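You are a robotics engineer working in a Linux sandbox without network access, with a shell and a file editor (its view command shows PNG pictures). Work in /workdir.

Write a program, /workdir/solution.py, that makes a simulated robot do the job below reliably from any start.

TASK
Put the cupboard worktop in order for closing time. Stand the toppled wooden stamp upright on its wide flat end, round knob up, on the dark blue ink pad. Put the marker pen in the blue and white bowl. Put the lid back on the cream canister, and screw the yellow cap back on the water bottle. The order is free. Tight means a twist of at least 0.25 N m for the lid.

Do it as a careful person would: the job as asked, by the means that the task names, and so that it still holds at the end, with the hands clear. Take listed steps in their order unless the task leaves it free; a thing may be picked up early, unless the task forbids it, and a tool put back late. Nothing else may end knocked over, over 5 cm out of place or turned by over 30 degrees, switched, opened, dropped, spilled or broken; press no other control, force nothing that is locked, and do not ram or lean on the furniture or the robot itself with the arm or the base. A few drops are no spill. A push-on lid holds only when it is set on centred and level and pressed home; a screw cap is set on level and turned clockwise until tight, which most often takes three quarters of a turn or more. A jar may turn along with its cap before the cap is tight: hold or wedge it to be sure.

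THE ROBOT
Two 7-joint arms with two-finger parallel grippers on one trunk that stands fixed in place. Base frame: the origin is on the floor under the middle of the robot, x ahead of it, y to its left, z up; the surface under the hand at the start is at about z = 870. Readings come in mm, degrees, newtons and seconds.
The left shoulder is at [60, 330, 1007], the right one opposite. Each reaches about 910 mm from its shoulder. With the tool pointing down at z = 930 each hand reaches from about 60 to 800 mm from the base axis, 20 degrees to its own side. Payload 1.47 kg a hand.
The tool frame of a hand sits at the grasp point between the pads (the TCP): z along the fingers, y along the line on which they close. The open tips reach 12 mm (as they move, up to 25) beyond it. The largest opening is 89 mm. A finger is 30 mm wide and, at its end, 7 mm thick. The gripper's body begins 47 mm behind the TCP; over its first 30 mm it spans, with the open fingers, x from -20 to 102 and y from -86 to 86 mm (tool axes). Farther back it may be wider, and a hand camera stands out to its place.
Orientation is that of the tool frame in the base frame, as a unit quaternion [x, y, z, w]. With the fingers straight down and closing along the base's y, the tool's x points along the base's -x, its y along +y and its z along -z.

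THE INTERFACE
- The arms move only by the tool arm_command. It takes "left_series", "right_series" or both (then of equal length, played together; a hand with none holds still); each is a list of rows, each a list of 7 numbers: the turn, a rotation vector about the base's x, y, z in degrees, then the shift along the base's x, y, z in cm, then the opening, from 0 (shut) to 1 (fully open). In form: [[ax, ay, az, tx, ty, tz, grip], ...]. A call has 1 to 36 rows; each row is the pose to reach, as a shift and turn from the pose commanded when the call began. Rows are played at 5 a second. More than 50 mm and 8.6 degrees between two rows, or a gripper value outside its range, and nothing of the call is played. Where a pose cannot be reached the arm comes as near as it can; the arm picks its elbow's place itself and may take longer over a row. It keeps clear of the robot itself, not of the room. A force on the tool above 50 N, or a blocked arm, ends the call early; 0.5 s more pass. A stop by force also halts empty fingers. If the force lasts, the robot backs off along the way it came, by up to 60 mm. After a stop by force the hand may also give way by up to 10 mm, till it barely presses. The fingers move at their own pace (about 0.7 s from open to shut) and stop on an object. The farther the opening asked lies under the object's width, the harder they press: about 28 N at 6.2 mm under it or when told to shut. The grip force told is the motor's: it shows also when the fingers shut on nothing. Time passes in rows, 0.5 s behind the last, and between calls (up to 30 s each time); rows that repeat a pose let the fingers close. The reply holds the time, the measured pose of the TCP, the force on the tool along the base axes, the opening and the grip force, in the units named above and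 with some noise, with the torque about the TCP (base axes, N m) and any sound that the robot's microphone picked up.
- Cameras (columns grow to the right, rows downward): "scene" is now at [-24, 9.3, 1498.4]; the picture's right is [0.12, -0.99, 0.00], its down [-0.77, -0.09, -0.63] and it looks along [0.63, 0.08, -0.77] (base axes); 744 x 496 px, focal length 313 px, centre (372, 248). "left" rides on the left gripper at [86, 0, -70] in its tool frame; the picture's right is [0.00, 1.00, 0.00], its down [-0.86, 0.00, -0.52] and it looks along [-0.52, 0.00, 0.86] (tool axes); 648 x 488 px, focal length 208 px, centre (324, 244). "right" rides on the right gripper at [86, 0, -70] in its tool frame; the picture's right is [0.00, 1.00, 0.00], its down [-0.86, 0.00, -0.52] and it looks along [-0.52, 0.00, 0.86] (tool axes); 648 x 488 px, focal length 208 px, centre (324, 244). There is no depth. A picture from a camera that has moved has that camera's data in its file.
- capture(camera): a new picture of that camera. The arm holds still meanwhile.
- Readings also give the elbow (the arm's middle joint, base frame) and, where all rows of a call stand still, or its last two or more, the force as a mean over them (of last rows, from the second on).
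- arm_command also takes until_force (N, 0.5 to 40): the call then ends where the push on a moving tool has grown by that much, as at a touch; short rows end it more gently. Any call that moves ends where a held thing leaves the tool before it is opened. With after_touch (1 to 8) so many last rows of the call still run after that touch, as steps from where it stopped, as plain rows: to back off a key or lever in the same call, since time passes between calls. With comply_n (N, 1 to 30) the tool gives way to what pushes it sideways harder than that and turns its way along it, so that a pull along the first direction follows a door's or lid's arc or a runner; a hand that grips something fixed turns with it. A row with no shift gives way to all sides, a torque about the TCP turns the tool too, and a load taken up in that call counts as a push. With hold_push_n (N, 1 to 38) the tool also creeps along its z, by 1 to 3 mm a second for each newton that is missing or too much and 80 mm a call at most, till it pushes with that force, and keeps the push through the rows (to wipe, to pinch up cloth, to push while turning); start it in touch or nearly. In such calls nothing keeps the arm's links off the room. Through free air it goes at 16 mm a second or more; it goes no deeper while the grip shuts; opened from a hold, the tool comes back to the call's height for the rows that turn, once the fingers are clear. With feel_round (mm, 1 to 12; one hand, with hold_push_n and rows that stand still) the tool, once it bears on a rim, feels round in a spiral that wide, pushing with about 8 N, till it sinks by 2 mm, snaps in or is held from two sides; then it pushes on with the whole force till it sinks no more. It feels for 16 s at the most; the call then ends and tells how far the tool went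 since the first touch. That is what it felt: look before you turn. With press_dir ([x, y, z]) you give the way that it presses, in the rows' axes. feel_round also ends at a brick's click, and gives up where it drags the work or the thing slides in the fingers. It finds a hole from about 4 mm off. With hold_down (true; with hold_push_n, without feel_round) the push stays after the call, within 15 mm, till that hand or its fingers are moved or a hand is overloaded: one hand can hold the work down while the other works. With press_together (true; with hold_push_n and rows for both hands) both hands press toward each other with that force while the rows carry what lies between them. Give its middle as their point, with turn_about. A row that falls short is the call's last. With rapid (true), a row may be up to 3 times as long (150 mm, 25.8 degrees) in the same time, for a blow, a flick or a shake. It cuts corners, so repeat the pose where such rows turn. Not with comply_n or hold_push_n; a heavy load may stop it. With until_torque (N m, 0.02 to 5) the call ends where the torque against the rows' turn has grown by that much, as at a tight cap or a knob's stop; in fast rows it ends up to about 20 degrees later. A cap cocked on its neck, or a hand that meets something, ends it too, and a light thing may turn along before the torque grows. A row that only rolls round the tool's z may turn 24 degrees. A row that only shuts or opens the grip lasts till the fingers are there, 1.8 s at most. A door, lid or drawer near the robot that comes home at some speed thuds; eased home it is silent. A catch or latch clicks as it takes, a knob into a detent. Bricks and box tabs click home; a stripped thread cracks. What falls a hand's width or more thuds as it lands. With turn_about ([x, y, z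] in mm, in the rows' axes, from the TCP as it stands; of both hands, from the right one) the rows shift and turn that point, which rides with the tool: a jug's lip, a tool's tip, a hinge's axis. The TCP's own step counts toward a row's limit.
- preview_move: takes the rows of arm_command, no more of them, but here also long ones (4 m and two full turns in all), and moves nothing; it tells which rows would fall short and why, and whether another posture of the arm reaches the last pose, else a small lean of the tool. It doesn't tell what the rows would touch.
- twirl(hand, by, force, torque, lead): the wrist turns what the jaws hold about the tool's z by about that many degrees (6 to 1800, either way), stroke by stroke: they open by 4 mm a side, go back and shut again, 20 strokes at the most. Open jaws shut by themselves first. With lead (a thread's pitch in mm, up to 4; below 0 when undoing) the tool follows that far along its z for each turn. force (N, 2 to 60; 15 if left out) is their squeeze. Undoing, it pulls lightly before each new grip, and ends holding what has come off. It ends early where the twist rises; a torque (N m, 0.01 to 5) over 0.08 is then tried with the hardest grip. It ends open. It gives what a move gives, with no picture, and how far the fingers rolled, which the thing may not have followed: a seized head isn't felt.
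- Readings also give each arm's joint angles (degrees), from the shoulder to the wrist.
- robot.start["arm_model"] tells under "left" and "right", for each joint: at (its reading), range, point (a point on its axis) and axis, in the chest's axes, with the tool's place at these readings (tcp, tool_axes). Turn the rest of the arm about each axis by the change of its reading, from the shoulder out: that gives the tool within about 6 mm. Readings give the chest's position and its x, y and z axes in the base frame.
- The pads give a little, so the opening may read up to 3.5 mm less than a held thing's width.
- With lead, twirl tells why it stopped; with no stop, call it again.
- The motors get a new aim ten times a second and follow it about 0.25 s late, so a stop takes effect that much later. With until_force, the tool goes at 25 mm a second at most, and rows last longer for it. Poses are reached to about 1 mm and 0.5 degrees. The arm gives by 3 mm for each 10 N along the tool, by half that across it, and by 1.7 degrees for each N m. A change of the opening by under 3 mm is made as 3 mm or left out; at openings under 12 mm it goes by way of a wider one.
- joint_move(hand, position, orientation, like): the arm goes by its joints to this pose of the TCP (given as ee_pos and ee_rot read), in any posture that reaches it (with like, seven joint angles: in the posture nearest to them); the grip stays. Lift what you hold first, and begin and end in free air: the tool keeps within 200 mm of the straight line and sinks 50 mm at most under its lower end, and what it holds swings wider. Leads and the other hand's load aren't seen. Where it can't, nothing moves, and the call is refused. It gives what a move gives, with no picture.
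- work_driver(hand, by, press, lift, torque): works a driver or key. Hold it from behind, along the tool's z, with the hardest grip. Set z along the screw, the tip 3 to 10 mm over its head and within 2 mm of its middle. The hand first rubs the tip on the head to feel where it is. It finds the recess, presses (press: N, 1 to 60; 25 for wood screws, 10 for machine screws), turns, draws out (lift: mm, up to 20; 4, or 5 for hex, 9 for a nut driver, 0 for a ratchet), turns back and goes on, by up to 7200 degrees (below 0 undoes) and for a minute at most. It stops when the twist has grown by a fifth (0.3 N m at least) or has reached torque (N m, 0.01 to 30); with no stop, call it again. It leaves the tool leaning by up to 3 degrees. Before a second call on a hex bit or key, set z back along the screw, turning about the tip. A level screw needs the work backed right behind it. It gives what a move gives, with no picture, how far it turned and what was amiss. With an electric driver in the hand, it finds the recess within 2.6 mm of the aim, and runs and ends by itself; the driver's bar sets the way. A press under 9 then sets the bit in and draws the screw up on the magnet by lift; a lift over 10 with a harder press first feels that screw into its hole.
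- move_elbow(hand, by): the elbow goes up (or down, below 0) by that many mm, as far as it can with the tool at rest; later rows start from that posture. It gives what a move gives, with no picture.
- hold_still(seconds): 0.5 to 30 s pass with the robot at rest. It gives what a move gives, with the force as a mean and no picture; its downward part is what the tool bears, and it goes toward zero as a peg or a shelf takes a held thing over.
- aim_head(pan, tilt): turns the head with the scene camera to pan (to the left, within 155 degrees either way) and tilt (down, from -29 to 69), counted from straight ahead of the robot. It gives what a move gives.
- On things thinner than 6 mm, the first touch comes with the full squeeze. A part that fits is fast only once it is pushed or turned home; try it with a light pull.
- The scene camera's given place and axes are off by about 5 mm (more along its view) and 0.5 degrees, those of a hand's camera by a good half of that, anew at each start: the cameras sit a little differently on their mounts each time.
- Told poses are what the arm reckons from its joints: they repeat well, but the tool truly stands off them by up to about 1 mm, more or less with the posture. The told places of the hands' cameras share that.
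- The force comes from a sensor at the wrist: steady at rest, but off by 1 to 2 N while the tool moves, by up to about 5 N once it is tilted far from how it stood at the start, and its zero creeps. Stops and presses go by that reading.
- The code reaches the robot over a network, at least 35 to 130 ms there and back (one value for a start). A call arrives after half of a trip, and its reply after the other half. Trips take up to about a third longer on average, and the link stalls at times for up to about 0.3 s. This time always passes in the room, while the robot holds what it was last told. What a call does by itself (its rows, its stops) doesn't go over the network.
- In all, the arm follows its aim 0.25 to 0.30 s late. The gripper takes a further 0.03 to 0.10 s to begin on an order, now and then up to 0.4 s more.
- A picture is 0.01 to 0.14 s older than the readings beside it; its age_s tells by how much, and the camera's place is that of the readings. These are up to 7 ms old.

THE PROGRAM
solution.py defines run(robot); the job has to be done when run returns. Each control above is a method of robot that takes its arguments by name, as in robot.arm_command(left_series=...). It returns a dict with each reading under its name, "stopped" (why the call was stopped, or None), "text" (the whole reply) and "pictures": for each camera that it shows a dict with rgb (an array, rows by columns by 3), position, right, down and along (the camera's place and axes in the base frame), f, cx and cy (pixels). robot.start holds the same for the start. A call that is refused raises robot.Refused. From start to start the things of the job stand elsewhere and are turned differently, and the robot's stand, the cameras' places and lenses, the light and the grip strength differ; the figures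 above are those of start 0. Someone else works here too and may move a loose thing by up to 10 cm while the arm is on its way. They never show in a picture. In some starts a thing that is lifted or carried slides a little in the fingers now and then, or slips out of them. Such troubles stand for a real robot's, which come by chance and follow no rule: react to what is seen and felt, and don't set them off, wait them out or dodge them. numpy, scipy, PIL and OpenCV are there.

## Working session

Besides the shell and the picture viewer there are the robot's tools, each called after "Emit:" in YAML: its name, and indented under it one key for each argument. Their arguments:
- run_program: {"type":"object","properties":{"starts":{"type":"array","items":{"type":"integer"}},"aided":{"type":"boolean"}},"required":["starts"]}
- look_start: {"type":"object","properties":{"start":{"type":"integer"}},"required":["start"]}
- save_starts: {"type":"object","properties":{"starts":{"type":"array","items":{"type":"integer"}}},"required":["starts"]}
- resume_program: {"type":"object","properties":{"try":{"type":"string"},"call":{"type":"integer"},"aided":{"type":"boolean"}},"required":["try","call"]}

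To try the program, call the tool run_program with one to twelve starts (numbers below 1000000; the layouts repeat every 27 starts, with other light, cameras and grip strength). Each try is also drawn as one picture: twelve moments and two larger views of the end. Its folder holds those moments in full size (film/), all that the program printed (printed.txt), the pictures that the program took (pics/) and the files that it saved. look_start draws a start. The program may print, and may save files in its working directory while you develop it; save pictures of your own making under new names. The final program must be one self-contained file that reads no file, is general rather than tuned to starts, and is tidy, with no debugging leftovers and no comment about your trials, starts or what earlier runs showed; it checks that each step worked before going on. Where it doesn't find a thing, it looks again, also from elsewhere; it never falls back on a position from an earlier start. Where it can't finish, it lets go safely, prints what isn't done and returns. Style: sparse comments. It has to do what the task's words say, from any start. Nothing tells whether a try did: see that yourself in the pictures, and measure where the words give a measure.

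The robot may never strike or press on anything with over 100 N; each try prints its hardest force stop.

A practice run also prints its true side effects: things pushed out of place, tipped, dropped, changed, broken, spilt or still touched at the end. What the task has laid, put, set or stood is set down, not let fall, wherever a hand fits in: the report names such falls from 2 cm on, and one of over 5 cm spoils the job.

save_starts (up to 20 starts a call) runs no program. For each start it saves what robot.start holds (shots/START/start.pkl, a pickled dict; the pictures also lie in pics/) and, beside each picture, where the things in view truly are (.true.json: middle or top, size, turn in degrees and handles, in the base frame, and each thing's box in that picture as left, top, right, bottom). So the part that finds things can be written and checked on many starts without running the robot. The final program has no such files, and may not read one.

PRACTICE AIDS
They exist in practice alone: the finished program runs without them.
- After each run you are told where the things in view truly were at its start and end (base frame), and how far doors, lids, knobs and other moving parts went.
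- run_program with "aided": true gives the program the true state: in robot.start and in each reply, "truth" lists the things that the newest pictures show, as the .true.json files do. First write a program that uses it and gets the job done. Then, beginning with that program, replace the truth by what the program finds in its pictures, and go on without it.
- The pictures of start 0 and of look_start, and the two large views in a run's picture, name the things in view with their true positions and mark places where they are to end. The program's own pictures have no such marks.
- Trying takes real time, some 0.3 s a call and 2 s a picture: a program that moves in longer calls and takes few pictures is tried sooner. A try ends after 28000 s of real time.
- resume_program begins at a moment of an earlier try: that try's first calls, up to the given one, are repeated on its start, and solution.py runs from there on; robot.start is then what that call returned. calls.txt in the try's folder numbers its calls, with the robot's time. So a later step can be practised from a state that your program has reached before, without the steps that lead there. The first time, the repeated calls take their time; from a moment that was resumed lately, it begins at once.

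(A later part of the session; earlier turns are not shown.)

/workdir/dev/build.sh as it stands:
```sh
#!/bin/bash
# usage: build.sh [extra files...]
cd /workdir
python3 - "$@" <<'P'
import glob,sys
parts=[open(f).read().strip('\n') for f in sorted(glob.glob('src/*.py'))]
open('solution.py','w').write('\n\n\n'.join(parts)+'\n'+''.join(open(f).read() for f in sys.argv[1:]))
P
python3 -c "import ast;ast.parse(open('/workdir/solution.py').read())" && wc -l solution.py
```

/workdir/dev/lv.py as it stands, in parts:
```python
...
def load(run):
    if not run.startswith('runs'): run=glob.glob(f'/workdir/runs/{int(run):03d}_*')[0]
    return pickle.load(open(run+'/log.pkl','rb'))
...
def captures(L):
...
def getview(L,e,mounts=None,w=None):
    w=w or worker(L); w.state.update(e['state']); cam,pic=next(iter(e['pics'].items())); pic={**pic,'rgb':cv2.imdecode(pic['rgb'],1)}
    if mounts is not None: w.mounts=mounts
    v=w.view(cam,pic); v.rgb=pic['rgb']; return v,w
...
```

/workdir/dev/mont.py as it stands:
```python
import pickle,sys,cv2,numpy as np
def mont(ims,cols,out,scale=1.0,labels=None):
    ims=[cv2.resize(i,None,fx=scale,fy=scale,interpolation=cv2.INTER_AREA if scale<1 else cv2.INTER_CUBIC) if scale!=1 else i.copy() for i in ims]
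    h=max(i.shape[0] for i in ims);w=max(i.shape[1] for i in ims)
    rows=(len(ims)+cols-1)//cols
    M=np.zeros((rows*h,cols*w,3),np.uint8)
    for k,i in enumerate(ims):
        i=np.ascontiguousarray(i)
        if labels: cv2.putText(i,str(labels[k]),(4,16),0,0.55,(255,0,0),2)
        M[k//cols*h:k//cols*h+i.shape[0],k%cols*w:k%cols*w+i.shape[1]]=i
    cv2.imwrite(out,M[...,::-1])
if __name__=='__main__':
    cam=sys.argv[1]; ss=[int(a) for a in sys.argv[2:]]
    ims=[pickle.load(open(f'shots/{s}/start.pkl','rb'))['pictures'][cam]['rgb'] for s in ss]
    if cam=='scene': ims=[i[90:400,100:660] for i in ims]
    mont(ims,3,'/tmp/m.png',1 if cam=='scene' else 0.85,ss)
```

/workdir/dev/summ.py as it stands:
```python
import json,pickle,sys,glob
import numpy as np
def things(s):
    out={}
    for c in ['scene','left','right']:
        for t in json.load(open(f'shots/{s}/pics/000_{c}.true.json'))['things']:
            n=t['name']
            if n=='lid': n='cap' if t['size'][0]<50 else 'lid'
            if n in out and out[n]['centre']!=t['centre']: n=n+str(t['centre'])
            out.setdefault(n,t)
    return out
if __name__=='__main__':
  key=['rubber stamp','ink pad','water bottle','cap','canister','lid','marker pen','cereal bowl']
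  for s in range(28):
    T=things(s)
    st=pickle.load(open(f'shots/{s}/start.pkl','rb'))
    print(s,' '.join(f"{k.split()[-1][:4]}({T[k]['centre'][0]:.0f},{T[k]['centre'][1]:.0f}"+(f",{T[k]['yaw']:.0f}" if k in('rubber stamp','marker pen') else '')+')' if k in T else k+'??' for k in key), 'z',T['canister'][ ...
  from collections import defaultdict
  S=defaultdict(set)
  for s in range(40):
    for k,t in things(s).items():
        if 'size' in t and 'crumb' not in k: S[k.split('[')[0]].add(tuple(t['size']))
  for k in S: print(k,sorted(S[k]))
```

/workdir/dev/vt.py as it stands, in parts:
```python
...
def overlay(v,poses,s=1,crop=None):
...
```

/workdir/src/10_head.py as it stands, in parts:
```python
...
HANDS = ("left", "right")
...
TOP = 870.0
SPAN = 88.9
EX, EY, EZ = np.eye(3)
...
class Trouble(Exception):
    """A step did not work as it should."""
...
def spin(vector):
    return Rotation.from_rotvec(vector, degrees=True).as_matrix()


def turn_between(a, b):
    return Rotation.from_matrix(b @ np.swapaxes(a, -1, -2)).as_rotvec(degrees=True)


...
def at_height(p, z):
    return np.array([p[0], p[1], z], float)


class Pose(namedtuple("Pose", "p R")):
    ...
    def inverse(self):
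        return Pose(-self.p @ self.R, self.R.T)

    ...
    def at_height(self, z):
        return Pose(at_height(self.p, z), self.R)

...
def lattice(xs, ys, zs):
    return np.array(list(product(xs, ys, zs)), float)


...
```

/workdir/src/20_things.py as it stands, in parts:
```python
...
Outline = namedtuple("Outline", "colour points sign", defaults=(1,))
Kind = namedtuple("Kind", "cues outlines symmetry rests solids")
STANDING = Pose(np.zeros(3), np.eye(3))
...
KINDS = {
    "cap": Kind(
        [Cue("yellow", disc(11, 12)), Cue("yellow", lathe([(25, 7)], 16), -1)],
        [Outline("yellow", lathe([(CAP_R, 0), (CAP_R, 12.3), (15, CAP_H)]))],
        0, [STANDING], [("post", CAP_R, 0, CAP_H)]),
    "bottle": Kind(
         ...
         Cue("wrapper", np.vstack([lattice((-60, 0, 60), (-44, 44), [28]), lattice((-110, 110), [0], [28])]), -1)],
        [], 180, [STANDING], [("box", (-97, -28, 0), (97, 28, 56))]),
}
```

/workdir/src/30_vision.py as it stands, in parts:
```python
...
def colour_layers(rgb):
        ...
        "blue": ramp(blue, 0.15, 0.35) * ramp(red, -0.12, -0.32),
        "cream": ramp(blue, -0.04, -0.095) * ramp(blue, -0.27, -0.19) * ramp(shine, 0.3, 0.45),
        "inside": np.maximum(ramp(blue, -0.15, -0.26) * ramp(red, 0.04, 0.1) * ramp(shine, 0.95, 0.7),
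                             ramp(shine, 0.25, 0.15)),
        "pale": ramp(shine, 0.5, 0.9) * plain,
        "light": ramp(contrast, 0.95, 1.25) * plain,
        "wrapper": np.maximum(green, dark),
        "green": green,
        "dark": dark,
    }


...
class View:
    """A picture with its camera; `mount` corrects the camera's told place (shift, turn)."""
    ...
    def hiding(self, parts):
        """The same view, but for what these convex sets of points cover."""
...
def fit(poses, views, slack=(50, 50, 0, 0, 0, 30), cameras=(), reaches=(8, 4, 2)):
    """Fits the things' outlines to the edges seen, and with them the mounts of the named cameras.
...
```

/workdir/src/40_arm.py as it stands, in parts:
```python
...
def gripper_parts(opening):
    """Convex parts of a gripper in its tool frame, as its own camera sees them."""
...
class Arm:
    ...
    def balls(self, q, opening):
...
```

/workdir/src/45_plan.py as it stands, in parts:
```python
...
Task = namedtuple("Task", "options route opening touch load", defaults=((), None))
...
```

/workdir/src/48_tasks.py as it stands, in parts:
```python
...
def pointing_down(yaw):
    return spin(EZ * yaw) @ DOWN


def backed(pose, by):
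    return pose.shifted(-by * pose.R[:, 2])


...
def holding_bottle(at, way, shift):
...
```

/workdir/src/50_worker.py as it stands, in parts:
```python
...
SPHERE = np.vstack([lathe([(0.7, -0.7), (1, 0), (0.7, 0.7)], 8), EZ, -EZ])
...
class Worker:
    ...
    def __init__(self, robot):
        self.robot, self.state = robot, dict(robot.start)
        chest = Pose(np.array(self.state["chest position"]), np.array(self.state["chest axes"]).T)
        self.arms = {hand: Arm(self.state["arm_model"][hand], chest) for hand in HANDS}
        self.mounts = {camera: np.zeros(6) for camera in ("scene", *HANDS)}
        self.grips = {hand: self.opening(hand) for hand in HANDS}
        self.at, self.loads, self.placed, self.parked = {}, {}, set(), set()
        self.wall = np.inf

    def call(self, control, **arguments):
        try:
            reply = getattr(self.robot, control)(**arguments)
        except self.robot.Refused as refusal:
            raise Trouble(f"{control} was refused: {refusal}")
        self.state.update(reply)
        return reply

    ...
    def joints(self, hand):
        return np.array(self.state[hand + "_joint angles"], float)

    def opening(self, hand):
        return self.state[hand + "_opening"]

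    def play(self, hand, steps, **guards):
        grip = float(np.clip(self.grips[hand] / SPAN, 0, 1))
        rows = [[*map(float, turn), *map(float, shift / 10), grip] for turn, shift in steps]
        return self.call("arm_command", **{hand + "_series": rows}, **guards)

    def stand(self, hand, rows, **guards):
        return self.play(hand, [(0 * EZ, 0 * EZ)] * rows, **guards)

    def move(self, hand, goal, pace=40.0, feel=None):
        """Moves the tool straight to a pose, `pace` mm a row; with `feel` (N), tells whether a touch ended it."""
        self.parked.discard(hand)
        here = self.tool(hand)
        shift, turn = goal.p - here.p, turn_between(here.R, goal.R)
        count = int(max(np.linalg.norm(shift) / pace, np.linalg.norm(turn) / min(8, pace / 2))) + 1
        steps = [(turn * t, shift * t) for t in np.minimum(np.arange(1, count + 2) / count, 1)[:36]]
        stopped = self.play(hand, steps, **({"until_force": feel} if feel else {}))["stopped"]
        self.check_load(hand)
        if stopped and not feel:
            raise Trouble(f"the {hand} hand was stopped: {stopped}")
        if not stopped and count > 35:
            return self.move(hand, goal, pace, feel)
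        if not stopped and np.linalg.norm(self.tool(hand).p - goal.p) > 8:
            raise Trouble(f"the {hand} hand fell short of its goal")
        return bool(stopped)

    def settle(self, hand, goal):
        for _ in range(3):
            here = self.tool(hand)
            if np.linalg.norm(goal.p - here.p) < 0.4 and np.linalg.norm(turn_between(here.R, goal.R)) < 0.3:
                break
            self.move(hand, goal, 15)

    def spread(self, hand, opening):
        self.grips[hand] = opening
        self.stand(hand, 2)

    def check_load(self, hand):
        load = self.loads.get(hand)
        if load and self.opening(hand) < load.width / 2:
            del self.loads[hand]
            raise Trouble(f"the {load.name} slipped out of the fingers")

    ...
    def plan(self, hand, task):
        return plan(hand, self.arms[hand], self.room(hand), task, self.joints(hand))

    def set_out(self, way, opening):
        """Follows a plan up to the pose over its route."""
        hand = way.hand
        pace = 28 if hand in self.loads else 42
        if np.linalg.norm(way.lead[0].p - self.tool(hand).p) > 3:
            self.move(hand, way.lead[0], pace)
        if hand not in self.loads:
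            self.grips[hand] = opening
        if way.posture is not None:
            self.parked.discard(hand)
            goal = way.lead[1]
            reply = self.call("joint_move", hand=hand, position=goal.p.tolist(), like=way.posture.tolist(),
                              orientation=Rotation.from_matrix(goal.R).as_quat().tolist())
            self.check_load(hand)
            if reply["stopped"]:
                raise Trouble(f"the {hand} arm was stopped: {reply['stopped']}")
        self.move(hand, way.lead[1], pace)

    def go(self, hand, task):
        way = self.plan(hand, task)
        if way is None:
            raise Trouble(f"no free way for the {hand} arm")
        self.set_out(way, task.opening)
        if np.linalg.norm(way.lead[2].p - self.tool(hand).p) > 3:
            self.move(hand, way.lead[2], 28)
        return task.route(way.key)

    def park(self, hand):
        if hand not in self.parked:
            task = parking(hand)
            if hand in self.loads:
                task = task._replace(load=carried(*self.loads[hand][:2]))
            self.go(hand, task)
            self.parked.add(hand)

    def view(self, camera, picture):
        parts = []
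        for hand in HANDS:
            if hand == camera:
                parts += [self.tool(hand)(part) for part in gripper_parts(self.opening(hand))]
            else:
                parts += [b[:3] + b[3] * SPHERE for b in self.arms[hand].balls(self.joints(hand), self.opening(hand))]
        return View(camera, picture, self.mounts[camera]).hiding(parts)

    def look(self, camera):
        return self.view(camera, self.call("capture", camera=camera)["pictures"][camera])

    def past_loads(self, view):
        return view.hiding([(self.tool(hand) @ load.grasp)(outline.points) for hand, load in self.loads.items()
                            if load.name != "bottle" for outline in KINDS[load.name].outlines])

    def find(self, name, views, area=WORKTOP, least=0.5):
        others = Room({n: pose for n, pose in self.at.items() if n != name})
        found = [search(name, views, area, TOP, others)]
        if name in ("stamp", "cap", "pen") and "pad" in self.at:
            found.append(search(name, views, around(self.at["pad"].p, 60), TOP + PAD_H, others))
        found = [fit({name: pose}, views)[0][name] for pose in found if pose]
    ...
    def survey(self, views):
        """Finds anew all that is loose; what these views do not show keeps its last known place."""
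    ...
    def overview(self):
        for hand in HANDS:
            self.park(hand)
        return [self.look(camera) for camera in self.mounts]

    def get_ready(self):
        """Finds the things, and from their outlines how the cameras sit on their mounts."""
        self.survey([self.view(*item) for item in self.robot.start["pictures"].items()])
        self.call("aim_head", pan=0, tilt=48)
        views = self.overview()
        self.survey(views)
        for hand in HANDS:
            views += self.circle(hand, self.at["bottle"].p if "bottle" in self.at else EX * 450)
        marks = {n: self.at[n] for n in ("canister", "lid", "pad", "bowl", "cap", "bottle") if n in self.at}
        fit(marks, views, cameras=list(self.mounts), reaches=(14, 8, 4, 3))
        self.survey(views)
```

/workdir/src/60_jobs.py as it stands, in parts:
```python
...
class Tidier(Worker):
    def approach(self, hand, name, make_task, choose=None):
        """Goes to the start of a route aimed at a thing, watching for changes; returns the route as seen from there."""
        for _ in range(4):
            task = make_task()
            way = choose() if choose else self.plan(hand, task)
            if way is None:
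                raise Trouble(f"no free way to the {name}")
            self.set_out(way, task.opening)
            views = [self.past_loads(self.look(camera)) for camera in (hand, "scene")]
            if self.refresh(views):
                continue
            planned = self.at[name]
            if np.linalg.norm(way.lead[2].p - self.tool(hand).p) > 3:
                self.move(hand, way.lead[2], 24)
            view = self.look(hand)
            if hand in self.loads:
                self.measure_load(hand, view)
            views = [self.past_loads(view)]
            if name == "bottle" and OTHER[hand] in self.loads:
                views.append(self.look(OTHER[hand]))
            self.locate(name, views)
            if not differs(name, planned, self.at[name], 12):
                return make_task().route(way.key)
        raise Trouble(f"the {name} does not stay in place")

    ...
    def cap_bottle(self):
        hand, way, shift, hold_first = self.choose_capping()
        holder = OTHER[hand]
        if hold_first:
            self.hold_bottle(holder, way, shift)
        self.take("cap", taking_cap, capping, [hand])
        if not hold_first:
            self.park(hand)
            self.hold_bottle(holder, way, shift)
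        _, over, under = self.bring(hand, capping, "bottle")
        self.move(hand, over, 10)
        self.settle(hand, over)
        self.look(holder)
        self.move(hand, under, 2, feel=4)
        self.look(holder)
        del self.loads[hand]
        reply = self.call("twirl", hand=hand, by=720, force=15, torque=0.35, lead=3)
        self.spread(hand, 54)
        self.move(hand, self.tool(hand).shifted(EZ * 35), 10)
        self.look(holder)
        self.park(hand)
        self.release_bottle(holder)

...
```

View /tmp/m.png

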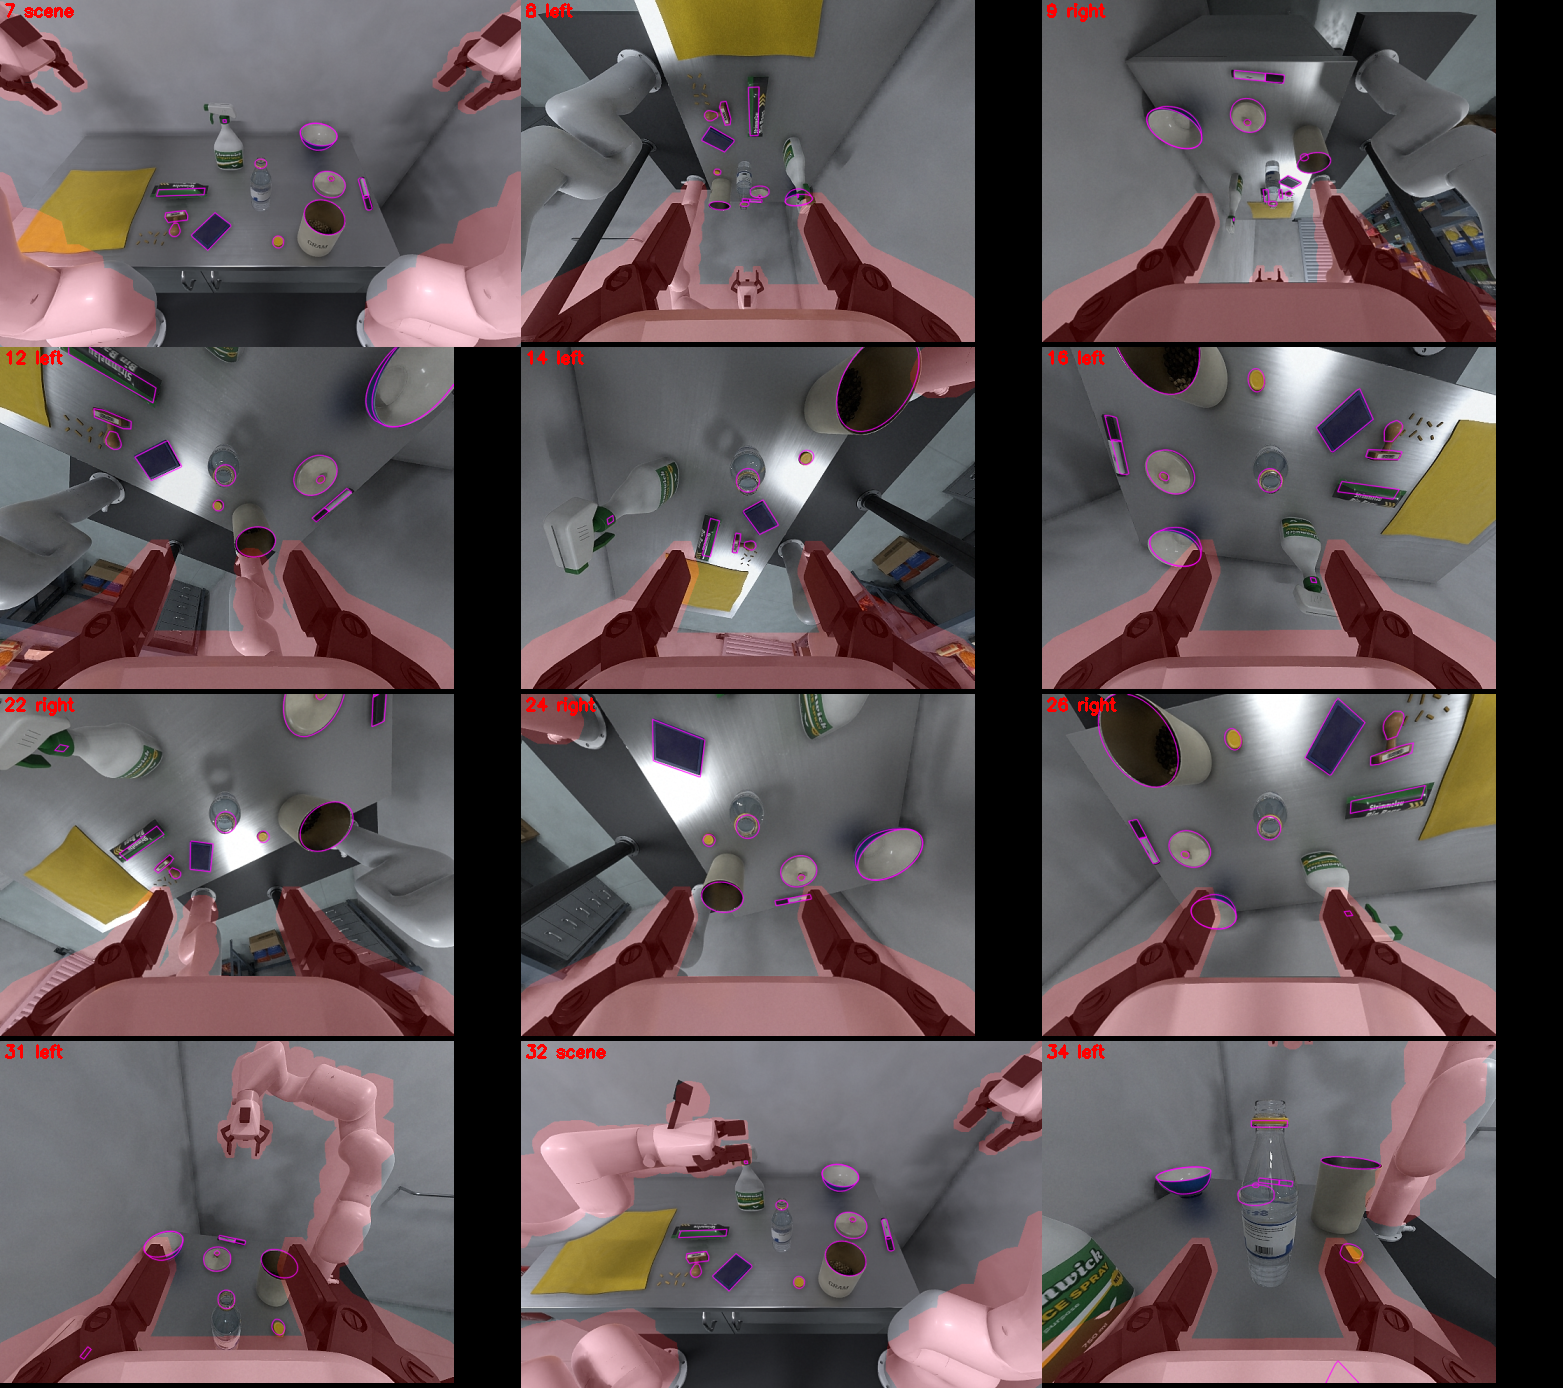

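```bash
cd /workdir && python3 - <<'E'
import sys; sys.path.insert(0,'dev')
from vt import *
ims=[];acc=0;n=0
for s in range(40):
    st=pickle.load(open(f'shots/{s}/start.pkl','rb'))
    for h in HANDS:
        pic=st['pictures'][h]; acc=acc+pic['rgb'].astype(float); n+=1
        tool=Pose(np.array(st[h+'_ee_pos']),Rotation.from_quat(st[h+'_ee_rot']).as_matrix())
        if s<3:
            print(tool.inverse()(pic['position']),st[h+'_opening'],pic['f'],np.round(np.array(pic['along'])@tool.R,4).tolist())
        if s in(0,5) :
            im=(255*(pic['rgb'][260:488,:400]/255.)**0.5).astype(np.uint8); ims.append(cv2.resize(im,None,fx=2,fy=2,interpolation=cv2.INTER_CUBIC))
im=(255*((acc/n)[260:488,:400]/255.)**0.5).astype(np.uint8); ims[3]=cv2.resize(im,None,fx=2,fy=2,interpolation=cv2.INTER_CUBIC)
mont(ims,2,'/tmp/m.png',1)
E
```

```text
[ 85.6  -1.  -69.7] 88.7 207.7 [-0.517, -0.0006, 0.8559]
[ 86.2  -0.6 -69.9] 88.7 207.7 [-0.5167, 0.0003, 0.8562]
[ 85.7  -0.9 -69.9] 88.8 207.7 [-0.5164, 0.001, 0.8563]
[ 86.   -0.2 -69.8] 88.8 207.7 [-0.5171, -0.001, 0.8559]
[ 86.7   0.7 -69.7] 88.8 207.7 [-0.5172, 0.0, 0.8559]
[ 86.4   0.3 -70. ] 88.8 207.7 [-0.5168, -0.0003, 0.8561]
```

View /tmp/m.png

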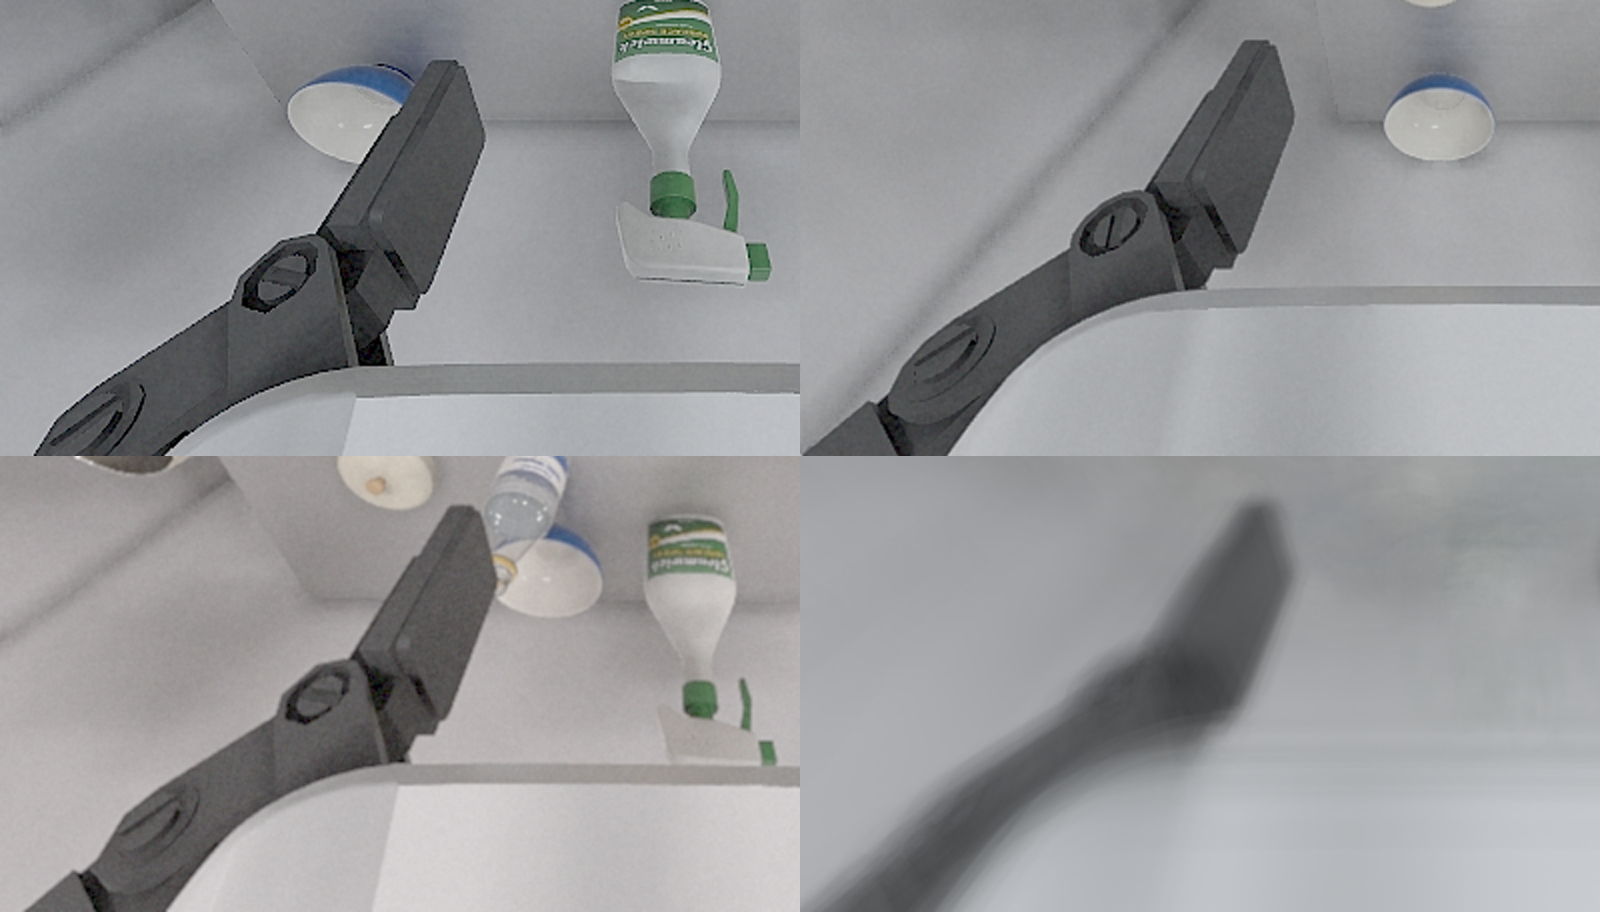

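```bash
cd /workdir && python3 - <<'E'
import sys; sys.path.insert(0,'dev')
from lv import *
np.set_printoptions(precision=2)
L=load('6')
for n,e,nxt in captures(L):
    v,w=getview(L,e)
    if v.camera!='scene':
        r=w.tool(v.camera).inverse()@v.told
        print(n,v.camera,r.p,Rotation.from_matrix(r.R).as_rotvec(degrees=True),e['state'][v.camera+'_ee_rot'],e['state'][v.camera+'_ee_pos'],list(e['reply'])[:5])
E
```

```text
8 left [ 85.29   0.51 -69.44] [-24.29 -24.39  87.59] [0.694, 0.694, -0.137, 0.133] [419.4, 420.0, 1270.0] ['stopped', 'text', 'taken', 'truth']
9 right [ 86.68  -0.17 -70.16] [-24.44 -24.34  87.63] [-0.694, 0.694, 0.135, 0.136] [420.7, -419.7, 1270.1] ['stopped', 'text', 'taken', 'truth']
12 left [ 86.35   0.68 -69.79] [-24.46 -24.43  87.49] [0.967, 0.256, 0.003, 0.002] [383.9, -14.6, 1229.7] ['stopped', 'text', 'taken', 'truth']
14 left [ 87.16  -0.04 -69.64] [-24.43 -24.43  87.63] [0.82, -0.573, -0.001, 0.001] [396.9, 22.8, 1200.5] ['stopped', 'text', 'taken', 'truth']
16 left [ 85.71  -1.15 -69.8 ] [-24.45 -24.34  87.58] [-0.087, 0.996, -0.002, -0.001] [430.2, 2.3, 1199.7] ['stopped', 'text', 'taken', 'truth']
22 right [ 86.61   0.62 -70.53] [-24.27 -24.5   87.59] [0.966, -0.257, -0.001, 0.003] [383.6, 10.0, 1229.8] ['stopped', 'text', 'taken', 'truth']
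24 right [ 85.8    0.21 -70.12] [-24.4  -24.43  87.69] [0.821, 0.571, -0.003, 0.0] [397.2, -25.0, 1201.1] ['stopped', 'text', 'taken', 'truth']
26 right [ 86.31  -0.71 -70.01] [-24.35 -24.31  87.61] [0.084, 0.996, -0.001, 0.0] [429.7, -5.4, 1199.7] ['stopped', 'text', 'taken', 'truth']
31 left [ 85.8   -0.5  -69.13] [-24.42 -24.37  87.64] [0.543, -0.453, 0.543, 0.453] [388.5, 84.0, 1269.9] ['stopped', 'text', 'taken', 'truth']
34 left [ 86.1   -0.04 -68.66] [-24.51 -24.45  87.58] [0.542, -0.454, 0.542, 0.454] [390.1, 84.7, 981.7] ['stopped', 'text', 'taken', 'truth']
```

```bash
cd /workdir && cat > dev/x1.py <<'E'

def run(robot):
    np.set_printoptions(precision=2,suppress=True)
    w=Tidier(robot); h='left'
    def show(t,cap=True):
        tool=w.tool(h); o=f"{t} {tool.p} {turn_between(G.R,tool.R)}"
        if cap:
            v=w.look(h); d=v.told.p-tool([86,0,-70]); o+=f" cam-d {d}"
        print(o)
    for G in (Pose(np.array([400,150,1200.]),pointing_down(20)),Pose(np.array([300,250,1050.]),pointing_down(50))):
        w.move(h,G); show('moved')
        for k in range(3): w.call('hold_still',seconds=0.5); show('still',k==2)
        for k in range(2): w.move(h,G,15); show('corr',False)
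        w.stand(h,1); show('stand')
        for k in range(3): w.play(h,[(0*EZ,EX*0.3)]*2); show('+0.3x',False)
E
dev/build.sh dev/x1.py
```

```text
1335 solution.py
```

Emit:
run_program:
  starts: [0]
  aided: true

```text
start 0: the program ran to its end; ended at 22 s after 26 calls; force stops 0; side effects: none; picture: runs/007_start0/film.png
truly, at the start (base frame, mm): rubber stamp middle [319.0, 265.0, 886.0], turned 100.0 degrees; ink pad middle [305.0, 153.0, 876.0], turned -38.0 degrees; water bottle middle [404.0, 1.0, 976.0], turned 59.0 degrees; canister middle [277.0, -162.0, 937.0], turned -107.0 degrees; marker pen middle [448.0, -368.0, 879.0], turned 174.0 degrees; cereal bowl middle [704.0, -239.0, 904.0], turned -23.0 degrees; spray bottle trigger middle [588.0, 157.0, 1095.0], turned to -0.0 degrees (shut 0.0, open 20.0); spray bottle middle [588.0, 121.0, 1005.0], turned -90.0 degrees; roll of bin bags middle [444.0, 280.0, 896.0], turned 90.0 degrees; lid middle [268.0, -50.0, 876.0], turned 90.0 degrees; lid middle [488.0, -250.0, 892.0], turned 90.0 degrees; sev crumb middle [296.0, 294.0, 872.0], turned 157.0 degrees; sev crumb middle [264.0, 294.0, 872.0], turned 168.0 degrees; sev crumb middle [293.0, 320.0, 872.0], turned 149.0 degrees; sev crumb middle [269.0, 318.0, 872.0], turned 180.0 degrees; sev crumb middle [298.0, 342.0, 872.0], turned -117.0 degrees
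truly, at the end (base frame, mm): rubber stamp middle [319.0, 265.0, 886.0], turned 100.0 degrees; ink pad middle [305.0, 153.0, 876.0], turned -38.0 degrees; water bottle middle [404.0, 1.0, 976.0], turned 59.0 degrees; canister middle [277.0, -162.0, 937.0], turned -107.0 degrees; marker pen middle [448.0, -368.0, 879.0], turned 174.0 degrees; cereal bowl middle [704.0, -239.0, 904.0], turned -23.0 degrees; sev crumb middle [296.0, 294.0, 872.0], turned 157.0 degrees; sev crumb middle [264.0, 294.0, 872.0], turned 168.0 degrees; sev crumb middle [293.0, 320.0, 872.0], turned 149.0 degrees; sev crumb middle [269.0, 318.0, 872.0], turned 180.0 degrees; sev crumb middle [298.0, 342.0, 872.0], turned -117.0 degrees; sev crumb middle [270.0, 343.0, 872.0], turned -114.0 degrees; roll of bin bags middle [444.0, 280.0, 896.0], turned 90.0 degrees; sev crumb middle [266.0, 367.0, 872.0], turned 147.0 degrees; spray bottle trigger middle [588.0, 157.0, 1095.0], turned to -0.0 degrees (shut 0.0, open 20.0); spray bottle middle [588.0, 121.0, 1005.0], turned -90.0 degrees
truly, parts that move: spray bottle trigger turns from 0 (shut) to 20 (open) degrees: -0 at the start, -0 to -0 on the way, -0 at the end
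moved [ 399.6  150.2 1199.8] [0.   0.   0.15] cam-d [ 0.24 -0.98 -0.3 ]
still [ 399.6  149.9 1199.7] [0.   0.   0.04]
still [ 399.6  149.9 1199.8] [0.   0.   0.04]
still [ 399.6  149.9 1199.7] [0.   0.   0.04] cam-d [ 0.3  -1.04 -0.2 ]
corr [ 400.9  150.  1200.7] [0.   0.   0.04]
corr [ 399.8  149.8 1199.8] [0.   0.   0.04]
stand [ 399.9  149.8 1199.8] [0.   0.   0.04] cam-d [-0.   -0.94 -0.4 ]
+0.3x [ 399.9  149.8 1199.8] [0.   0.   0.04]
+0.3x [ 399.9  149.8 1199.8] [0.   0.   0.04]
+0.3x [ 401.2  150.2 1199.7] [0.   0.   0.04]
moved [ 299.   249.8 1049.8] [-0.05  0.1  -0.1 ] cam-d [ 0.16 -1.27 -0.16]
still [ 299.2  249.6 1050. ] [-0.05  0.1  -0.2 ]
still [ 299.2  249.6 1050. ] [-0.05  0.1  -0.2 ]
still [ 299.2  249.6 1050. ] [-0.05  0.1  -0.2 ] cam-d [ 0.18 -1.37 -0.16]
corr [ 300.1  249.4 1050. ] [-0.05  0.1  -0.2 ]
corr [ 300.1  250.7 1050. ] [ 0.09 -0.46  0.31]
stand [ 300.1  250.7 1049.9] [ 0.09 -0.46  0.31] cam-d [ 0.09 -1.11 -0.05]
+0.3x [ 300.1  250.7 1050. ] [ 0.09 -0.46  0.31]
+0.3x [ 301.3  250.8 1050.1] [ 0.09 -0.46  0.31]
+0.3x [ 301.2  250.8 1050.1] [ 0.09 -0.46  0.31]
```

```bash
cd /workdir && python3 - <<'E'
s=open('src/30_vision.py').read()
s=s.replace('''        "dark": dark,
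''','''        "dark": dark,
        "black": 2.0 - 2.0 * np.minimum(shine, 1.5),
''')
open('src/30_vision.py','w').write(s)
E
cat > dev/fg.py <<'E'
from vt import *
np.set_printoptions(precision=2)
def fingers(x0=-15,x1=15,y0=44.4,y1=51.4,tip=12):
    return Kind([], [Outline("black", np.vstack([lattice((x0,x1),[s*y0],(tip,tip-30)),lattice([x1],[s*y1],(tip,tip-10))])) for s in (-1,1)],0,[],[])
VS=[]
for s in range(40):
    st=pickle.load(open(f'shots/{s}/start.pkl','rb'))
    for h in HANDS:
        pic=st['pictures'][h]
        tool=Pose(np.array(st[h+'_ee_pos']),Rotation.from_quat(st[h+'_ee_rot']).as_matrix())
        v=View(h,pic,np.zeros(6)); v.told=Pose(np.array([86,0,-70.]),tool.R.T@v.told.R); v.rgb=pic['rgb']; v.layers={'black':v.layers['black']}; VS.append(v)
def go(**k):
    KINDS['fingers']=fingers(**k); M=[];Q=[]
    for v in VS:
        v.mount[:]=0; _,q=fit({'fingers':STANDING},[v],(0,)*6,[v.camera],(12,6,3,1.5)); M.append(np.r_[v.told.R@v.mount[:3],v.mount[3:]]); Q.append(q['fingers'])
    M=np.array(M); print(k,'mean',M.mean(0),'sd',M.std(0),'q',np.percentile(Q,[0,5,50,100])); return M,Q
if __name__=='__main__':
    M,Q=go()
    ims=[]
    for i in [0,1,2,3,*np.argsort(Q)[:2]]:
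        v=VS[i]; im=overlay(v,{'fingers':STANDING},4)[260*4:440*4,180*4:470*4]; ims.append((255*(im/255.)**.6).astype(np.uint8))
    mont(ims,2,'/tmp/m.png',0.65)
E
python3 dev/fg.py
```

```text
{} mean [-0.47 -0.1   1.68  0.02 -0.01 -0.  ] sd [2.28 1.63 2.99 0.07 0.07 0.1 ] q [0.52 0.54 0.6  0.62]
```

View /tmp/m.png

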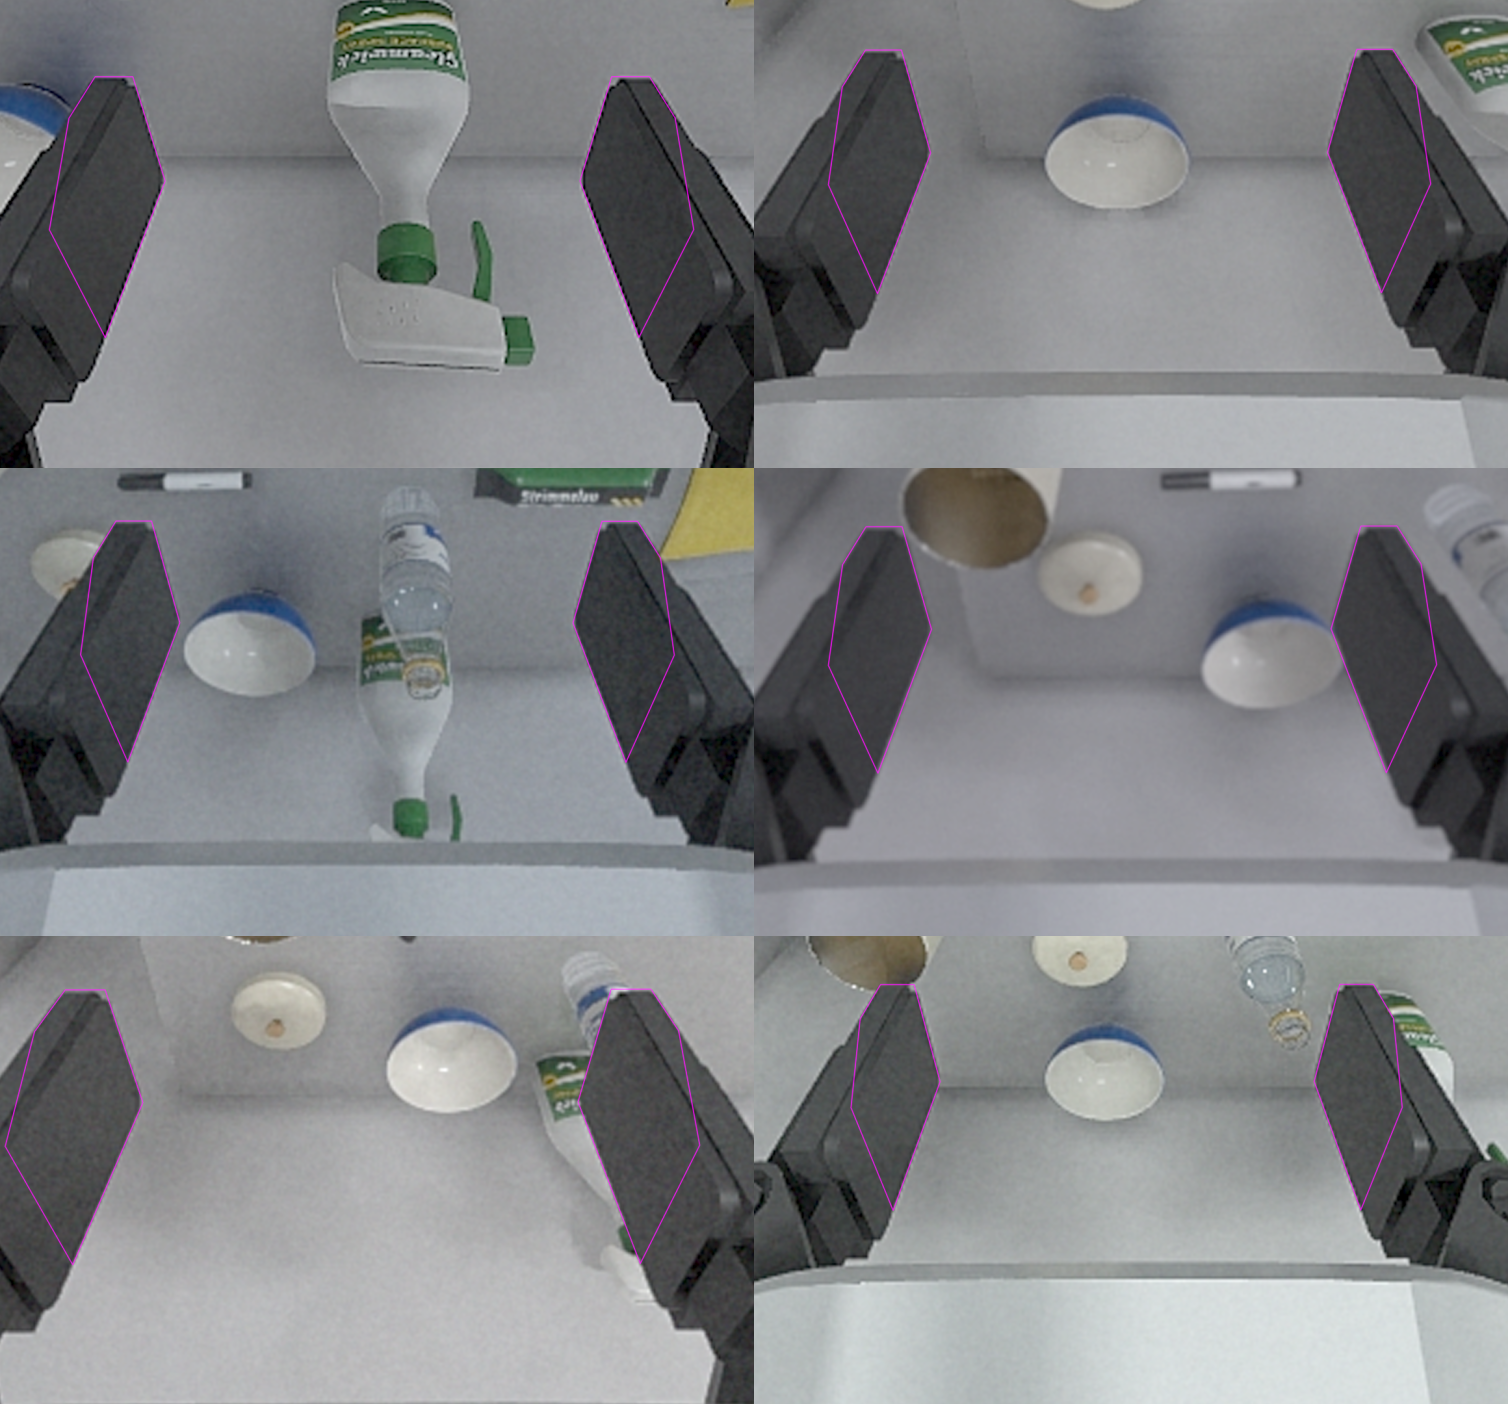

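```bash
cd /workdir && python3 - <<'E'
s=open('src/20_things.py').read()
s=s.replace('''        [], 180, [STANDING], [("box", (-97, -28, 0), (97, 28, 56))]),
''','''        [], 180, [STANDING], [("box", (-97, -28, 0), (97, 28, 56))]),
    "fingers": Kind(
        [], [Outline("black", np.vstack([lattice((-15, 15), [side * 44.4], (12, -18)),
                                         lattice([15], [side * 51.4], (12, 2))])) for side in (-1, 1)], 0, [], []),
''')
open('src/20_things.py','w').write(s)

s=open('src/50_worker.py').read()
s=s.replace('''        self.grips = {hand: self.opening(hand) for hand in HANDS}
''','''        self.seats = {hand: self.tool(hand).inverse()(self.state["pictures"][hand]["position"]) for hand in HANDS}
        self.aims = {hand: self.tool(hand) for hand in HANDS}
        self.grips = dict.fromkeys(HANDS, SPAN)
''')
a=s.index("    def play(self"); b=s.index("    def spread(")
s=s[:a]+'''    def play(self, hand, steps, **guards):
        grip = float(np.clip(self.grips[hand] / SPAN, 0, 1))
        rows = [[*map(float, turn), *map(float, shift / 10), grip] for turn, shift in steps]
        reply = self.call("arm_command", **{hand + "_series": rows}, **guards)
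        aim = Pose(self.aims[hand].p + steps[-1][1], spin(steps[-1][0]) @ self.aims[hand].R)
        lost = reply["stopped"] or "hold_push_n" in guards or np.linalg.norm(aim.p - self.tool(hand).p) > 8
        self.aims[hand] = self.tool(hand) if lost else aim
        self.check_load(hand)
        return reply

    def stand(self, hand, rows, **guards):
        return self.play(hand, [(0 * EZ, 0 * EZ)] * rows, **guards)

    def move(self, hand, goal, pace=40.0, feel=None):
        """Moves the tool straight to a pose, `pace` mm a row; with `feel` (N), tells whether a touch ended it."""
        self.parked.discard(hand)
        shift, turn = goal.p - self.aims[hand].p, turn_between(self.aims[hand].R, goal.R)
        size = max(np.linalg.norm(shift) / pace, np.linalg.norm(turn) / min(8, pace / 2))
        if size < 0.01:
            return False
        count = int(size) + 1
        steps = [(turn * t, shift * t) for t in np.minimum(np.arange(1, count + 2) / count, 1)[:36]]
        stopped = self.play(hand, steps, **({"until_force": feel} if feel else {}))["stopped"]
        if stopped and not feel:
            raise Trouble(f"the {hand} hand was stopped: {stopped}")
        if not stopped and count > 36:
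            return self.move(hand, goal, pace, feel)
        if not stopped and np.linalg.norm(self.tool(hand).p - goal.p) > 8:
            raise Trouble(f"the {hand} hand fell short of its goal")
        return bool(stopped)

    def settle(self, hand, goal):
        for _ in range(3):
            here = self.tool(hand)
            if np.linalg.norm(goal.p - here.p) < 0.8 and np.linalg.norm(turn_between(here.R, goal.R)) < 0.6:
                break
            self.aims[hand] = here
            self.move(hand, goal, 15)

'''+s[b:]
a=s.index("    def set_out("); b=s.index("    def park(")
s=s[:a]+'''    def set_out(self, way, opening):
        """Follows a plan up to the pose over its route."""
        hand, (raised, entry, _) = way.hand, way.lead
        pace = 28 if hand in self.loads else 42
        if np.linalg.norm(raised.p - self.tool(hand).p) > 8:
            self.move(hand, raised, pace)
        if hand not in self.loads:
            self.grips[hand] = opening
        if way.posture is None:
            self.move(hand, entry, pace)
            return
        self.parked.discard(hand)
        stopped = self.call("joint_move", hand=hand, position=entry.p.tolist(), like=way.posture.tolist(),
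                            orientation=Rotation.from_matrix(entry.R).as_quat().tolist())["stopped"]
        self.aims[hand] = self.tool(hand) if stopped else entry
        self.stand(hand, 1)
        if stopped:
            raise Trouble(f"the {hand} arm was stopped: {stopped}")

    def go(self, hand, task):
        way = self.plan(hand, task)
        if way is None:
            raise Trouble(f"no free way for the {hand} arm")
        self.set_out(way, task.opening)
        self.move(hand, way.lead[2], 28)
        return task.route(way.key)

'''+s[b:]
a=s.index("    def view("); b=s.index("    def look(")
s=s[:a]+'''    def view(self, camera, picture):
        parts = []
        for hand in HANDS:
            if hand == camera:
                picture = {**picture, "position": self.tool(hand)(self.seats[hand])}
                parts += [self.tool(hand)(part) for part in gripper_parts(self.opening(hand))]
            else:
                parts += [b[:3] + b[3] * SPHERE for b in self.arms[hand].balls(self.joints(hand), self.opening(hand))]
        view = View(camera, picture, self.mounts[camera])
        if camera in HANDS and camera not in self.calibrated and self.opening(camera) > SPAN - 0.6:
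            self.calibrate(camera, view)
        return view.hiding(parts)

    def calibrate(self, hand, view):
        """Finds how a hand's camera sits on its mount from where it sees the open fingers."""
        if fit({"fingers": self.tool(hand)}, [view], [0] * 6, [hand], (12, 6, 3, 1.5))[1]["fingers"] > 0.45:
            self.calibrated.add(hand)
        else:
            view.mount[:] = 0

'''+s[b:]
s=s.replace("self.at, self.loads, self.placed, self.parked = {}, {}, set(), set()","self.at, self.loads = {}, {}\n        self.placed, self.parked, self.calibrated = set(), set(), set()")
a=s.index("    def get_ready(")
s=s[:a]+'''    def get_ready(self):
        self.survey([self.view(*item) for item in self.robot.start["pictures"].items()])
        self.call("aim_head", pan=0, tilt=48)
        views = self.overview()
        self.survey(views)
        marks = {n: self.at[n] for n in ("canister", "lid", "pad", "bowl", "cap", "bottle") if n in self.at}
        fit(marks, views, cameras=["scene"], reaches=(14, 8, 4, 3))
        self.survey(views)
'''
open('src/50_worker.py','w').write(s)
s=open('src/60_jobs.py').read()
s=s.replace('''            if np.linalg.norm(way.lead[2].p - self.tool(hand).p) > 3:
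                self.move(hand, way.lead[2], 24)
''','''            self.move(hand, way.lead[2], 24)
''')
s=s.replace('''        self.spread(hand, 54)
''','''        self.aims[hand] = self.tool(hand)
        self.spread(hand, 54)
''')
open('src/60_jobs.py','w').write(s)
E
cat > dev/x2.py <<'E'

def _real_run(robot):
    w=Tidier(robot); w.get_ready()
    def views(h,name,zs,yaws,aside=20):
        for i,yaw in enumerate(yaws):
            def route(k):
                R=pointing_down(yaw+k); return [Pose(at_height(w.at[name].p,TOP+zs[i%len(zs)])-aside*R[:,0],R)]
            try: w.go(h,Task([(abs(k)/5,k) for k in (0,20,-20,40,-40)],route,SPAN)); w.look(h)
            except Trouble as t: print(name,yaw,t)
    views('right','canister',(200,240),(180,270,90,135),40)
    views('right','lid',(115,85),(180,270,90,135),0)
    views('right','pen',(90,),(180,270,90),0)
    views('right','cap',(95,60),(180,270,90),0)
    views('right','bottle',(280,260),(180,270,90),25)
    w.park('right')
    views('left','bottle',(280,260),(180,270,90),25)
    views('left','cap',(95,60),(180,270,90),0)
    views('left','pad',(100,),(180,90),0)
    views('left','stamp',(100,),(180,270,90),0)
    for way in (-90,-110,-40,-10):
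        try:
            r=w.go('left',holding_bottle(w.at,way,0*EZ)); w.look('left'); w.move('left',backed(r[1],10),15); w.look('left'); w.move('left',r[0],15); break
        except Trouble as t: print(way,t)
    w.park('left')
E
dev/build.sh dev/log.py dev/x2.py
```

```text
1410 solution.py
```

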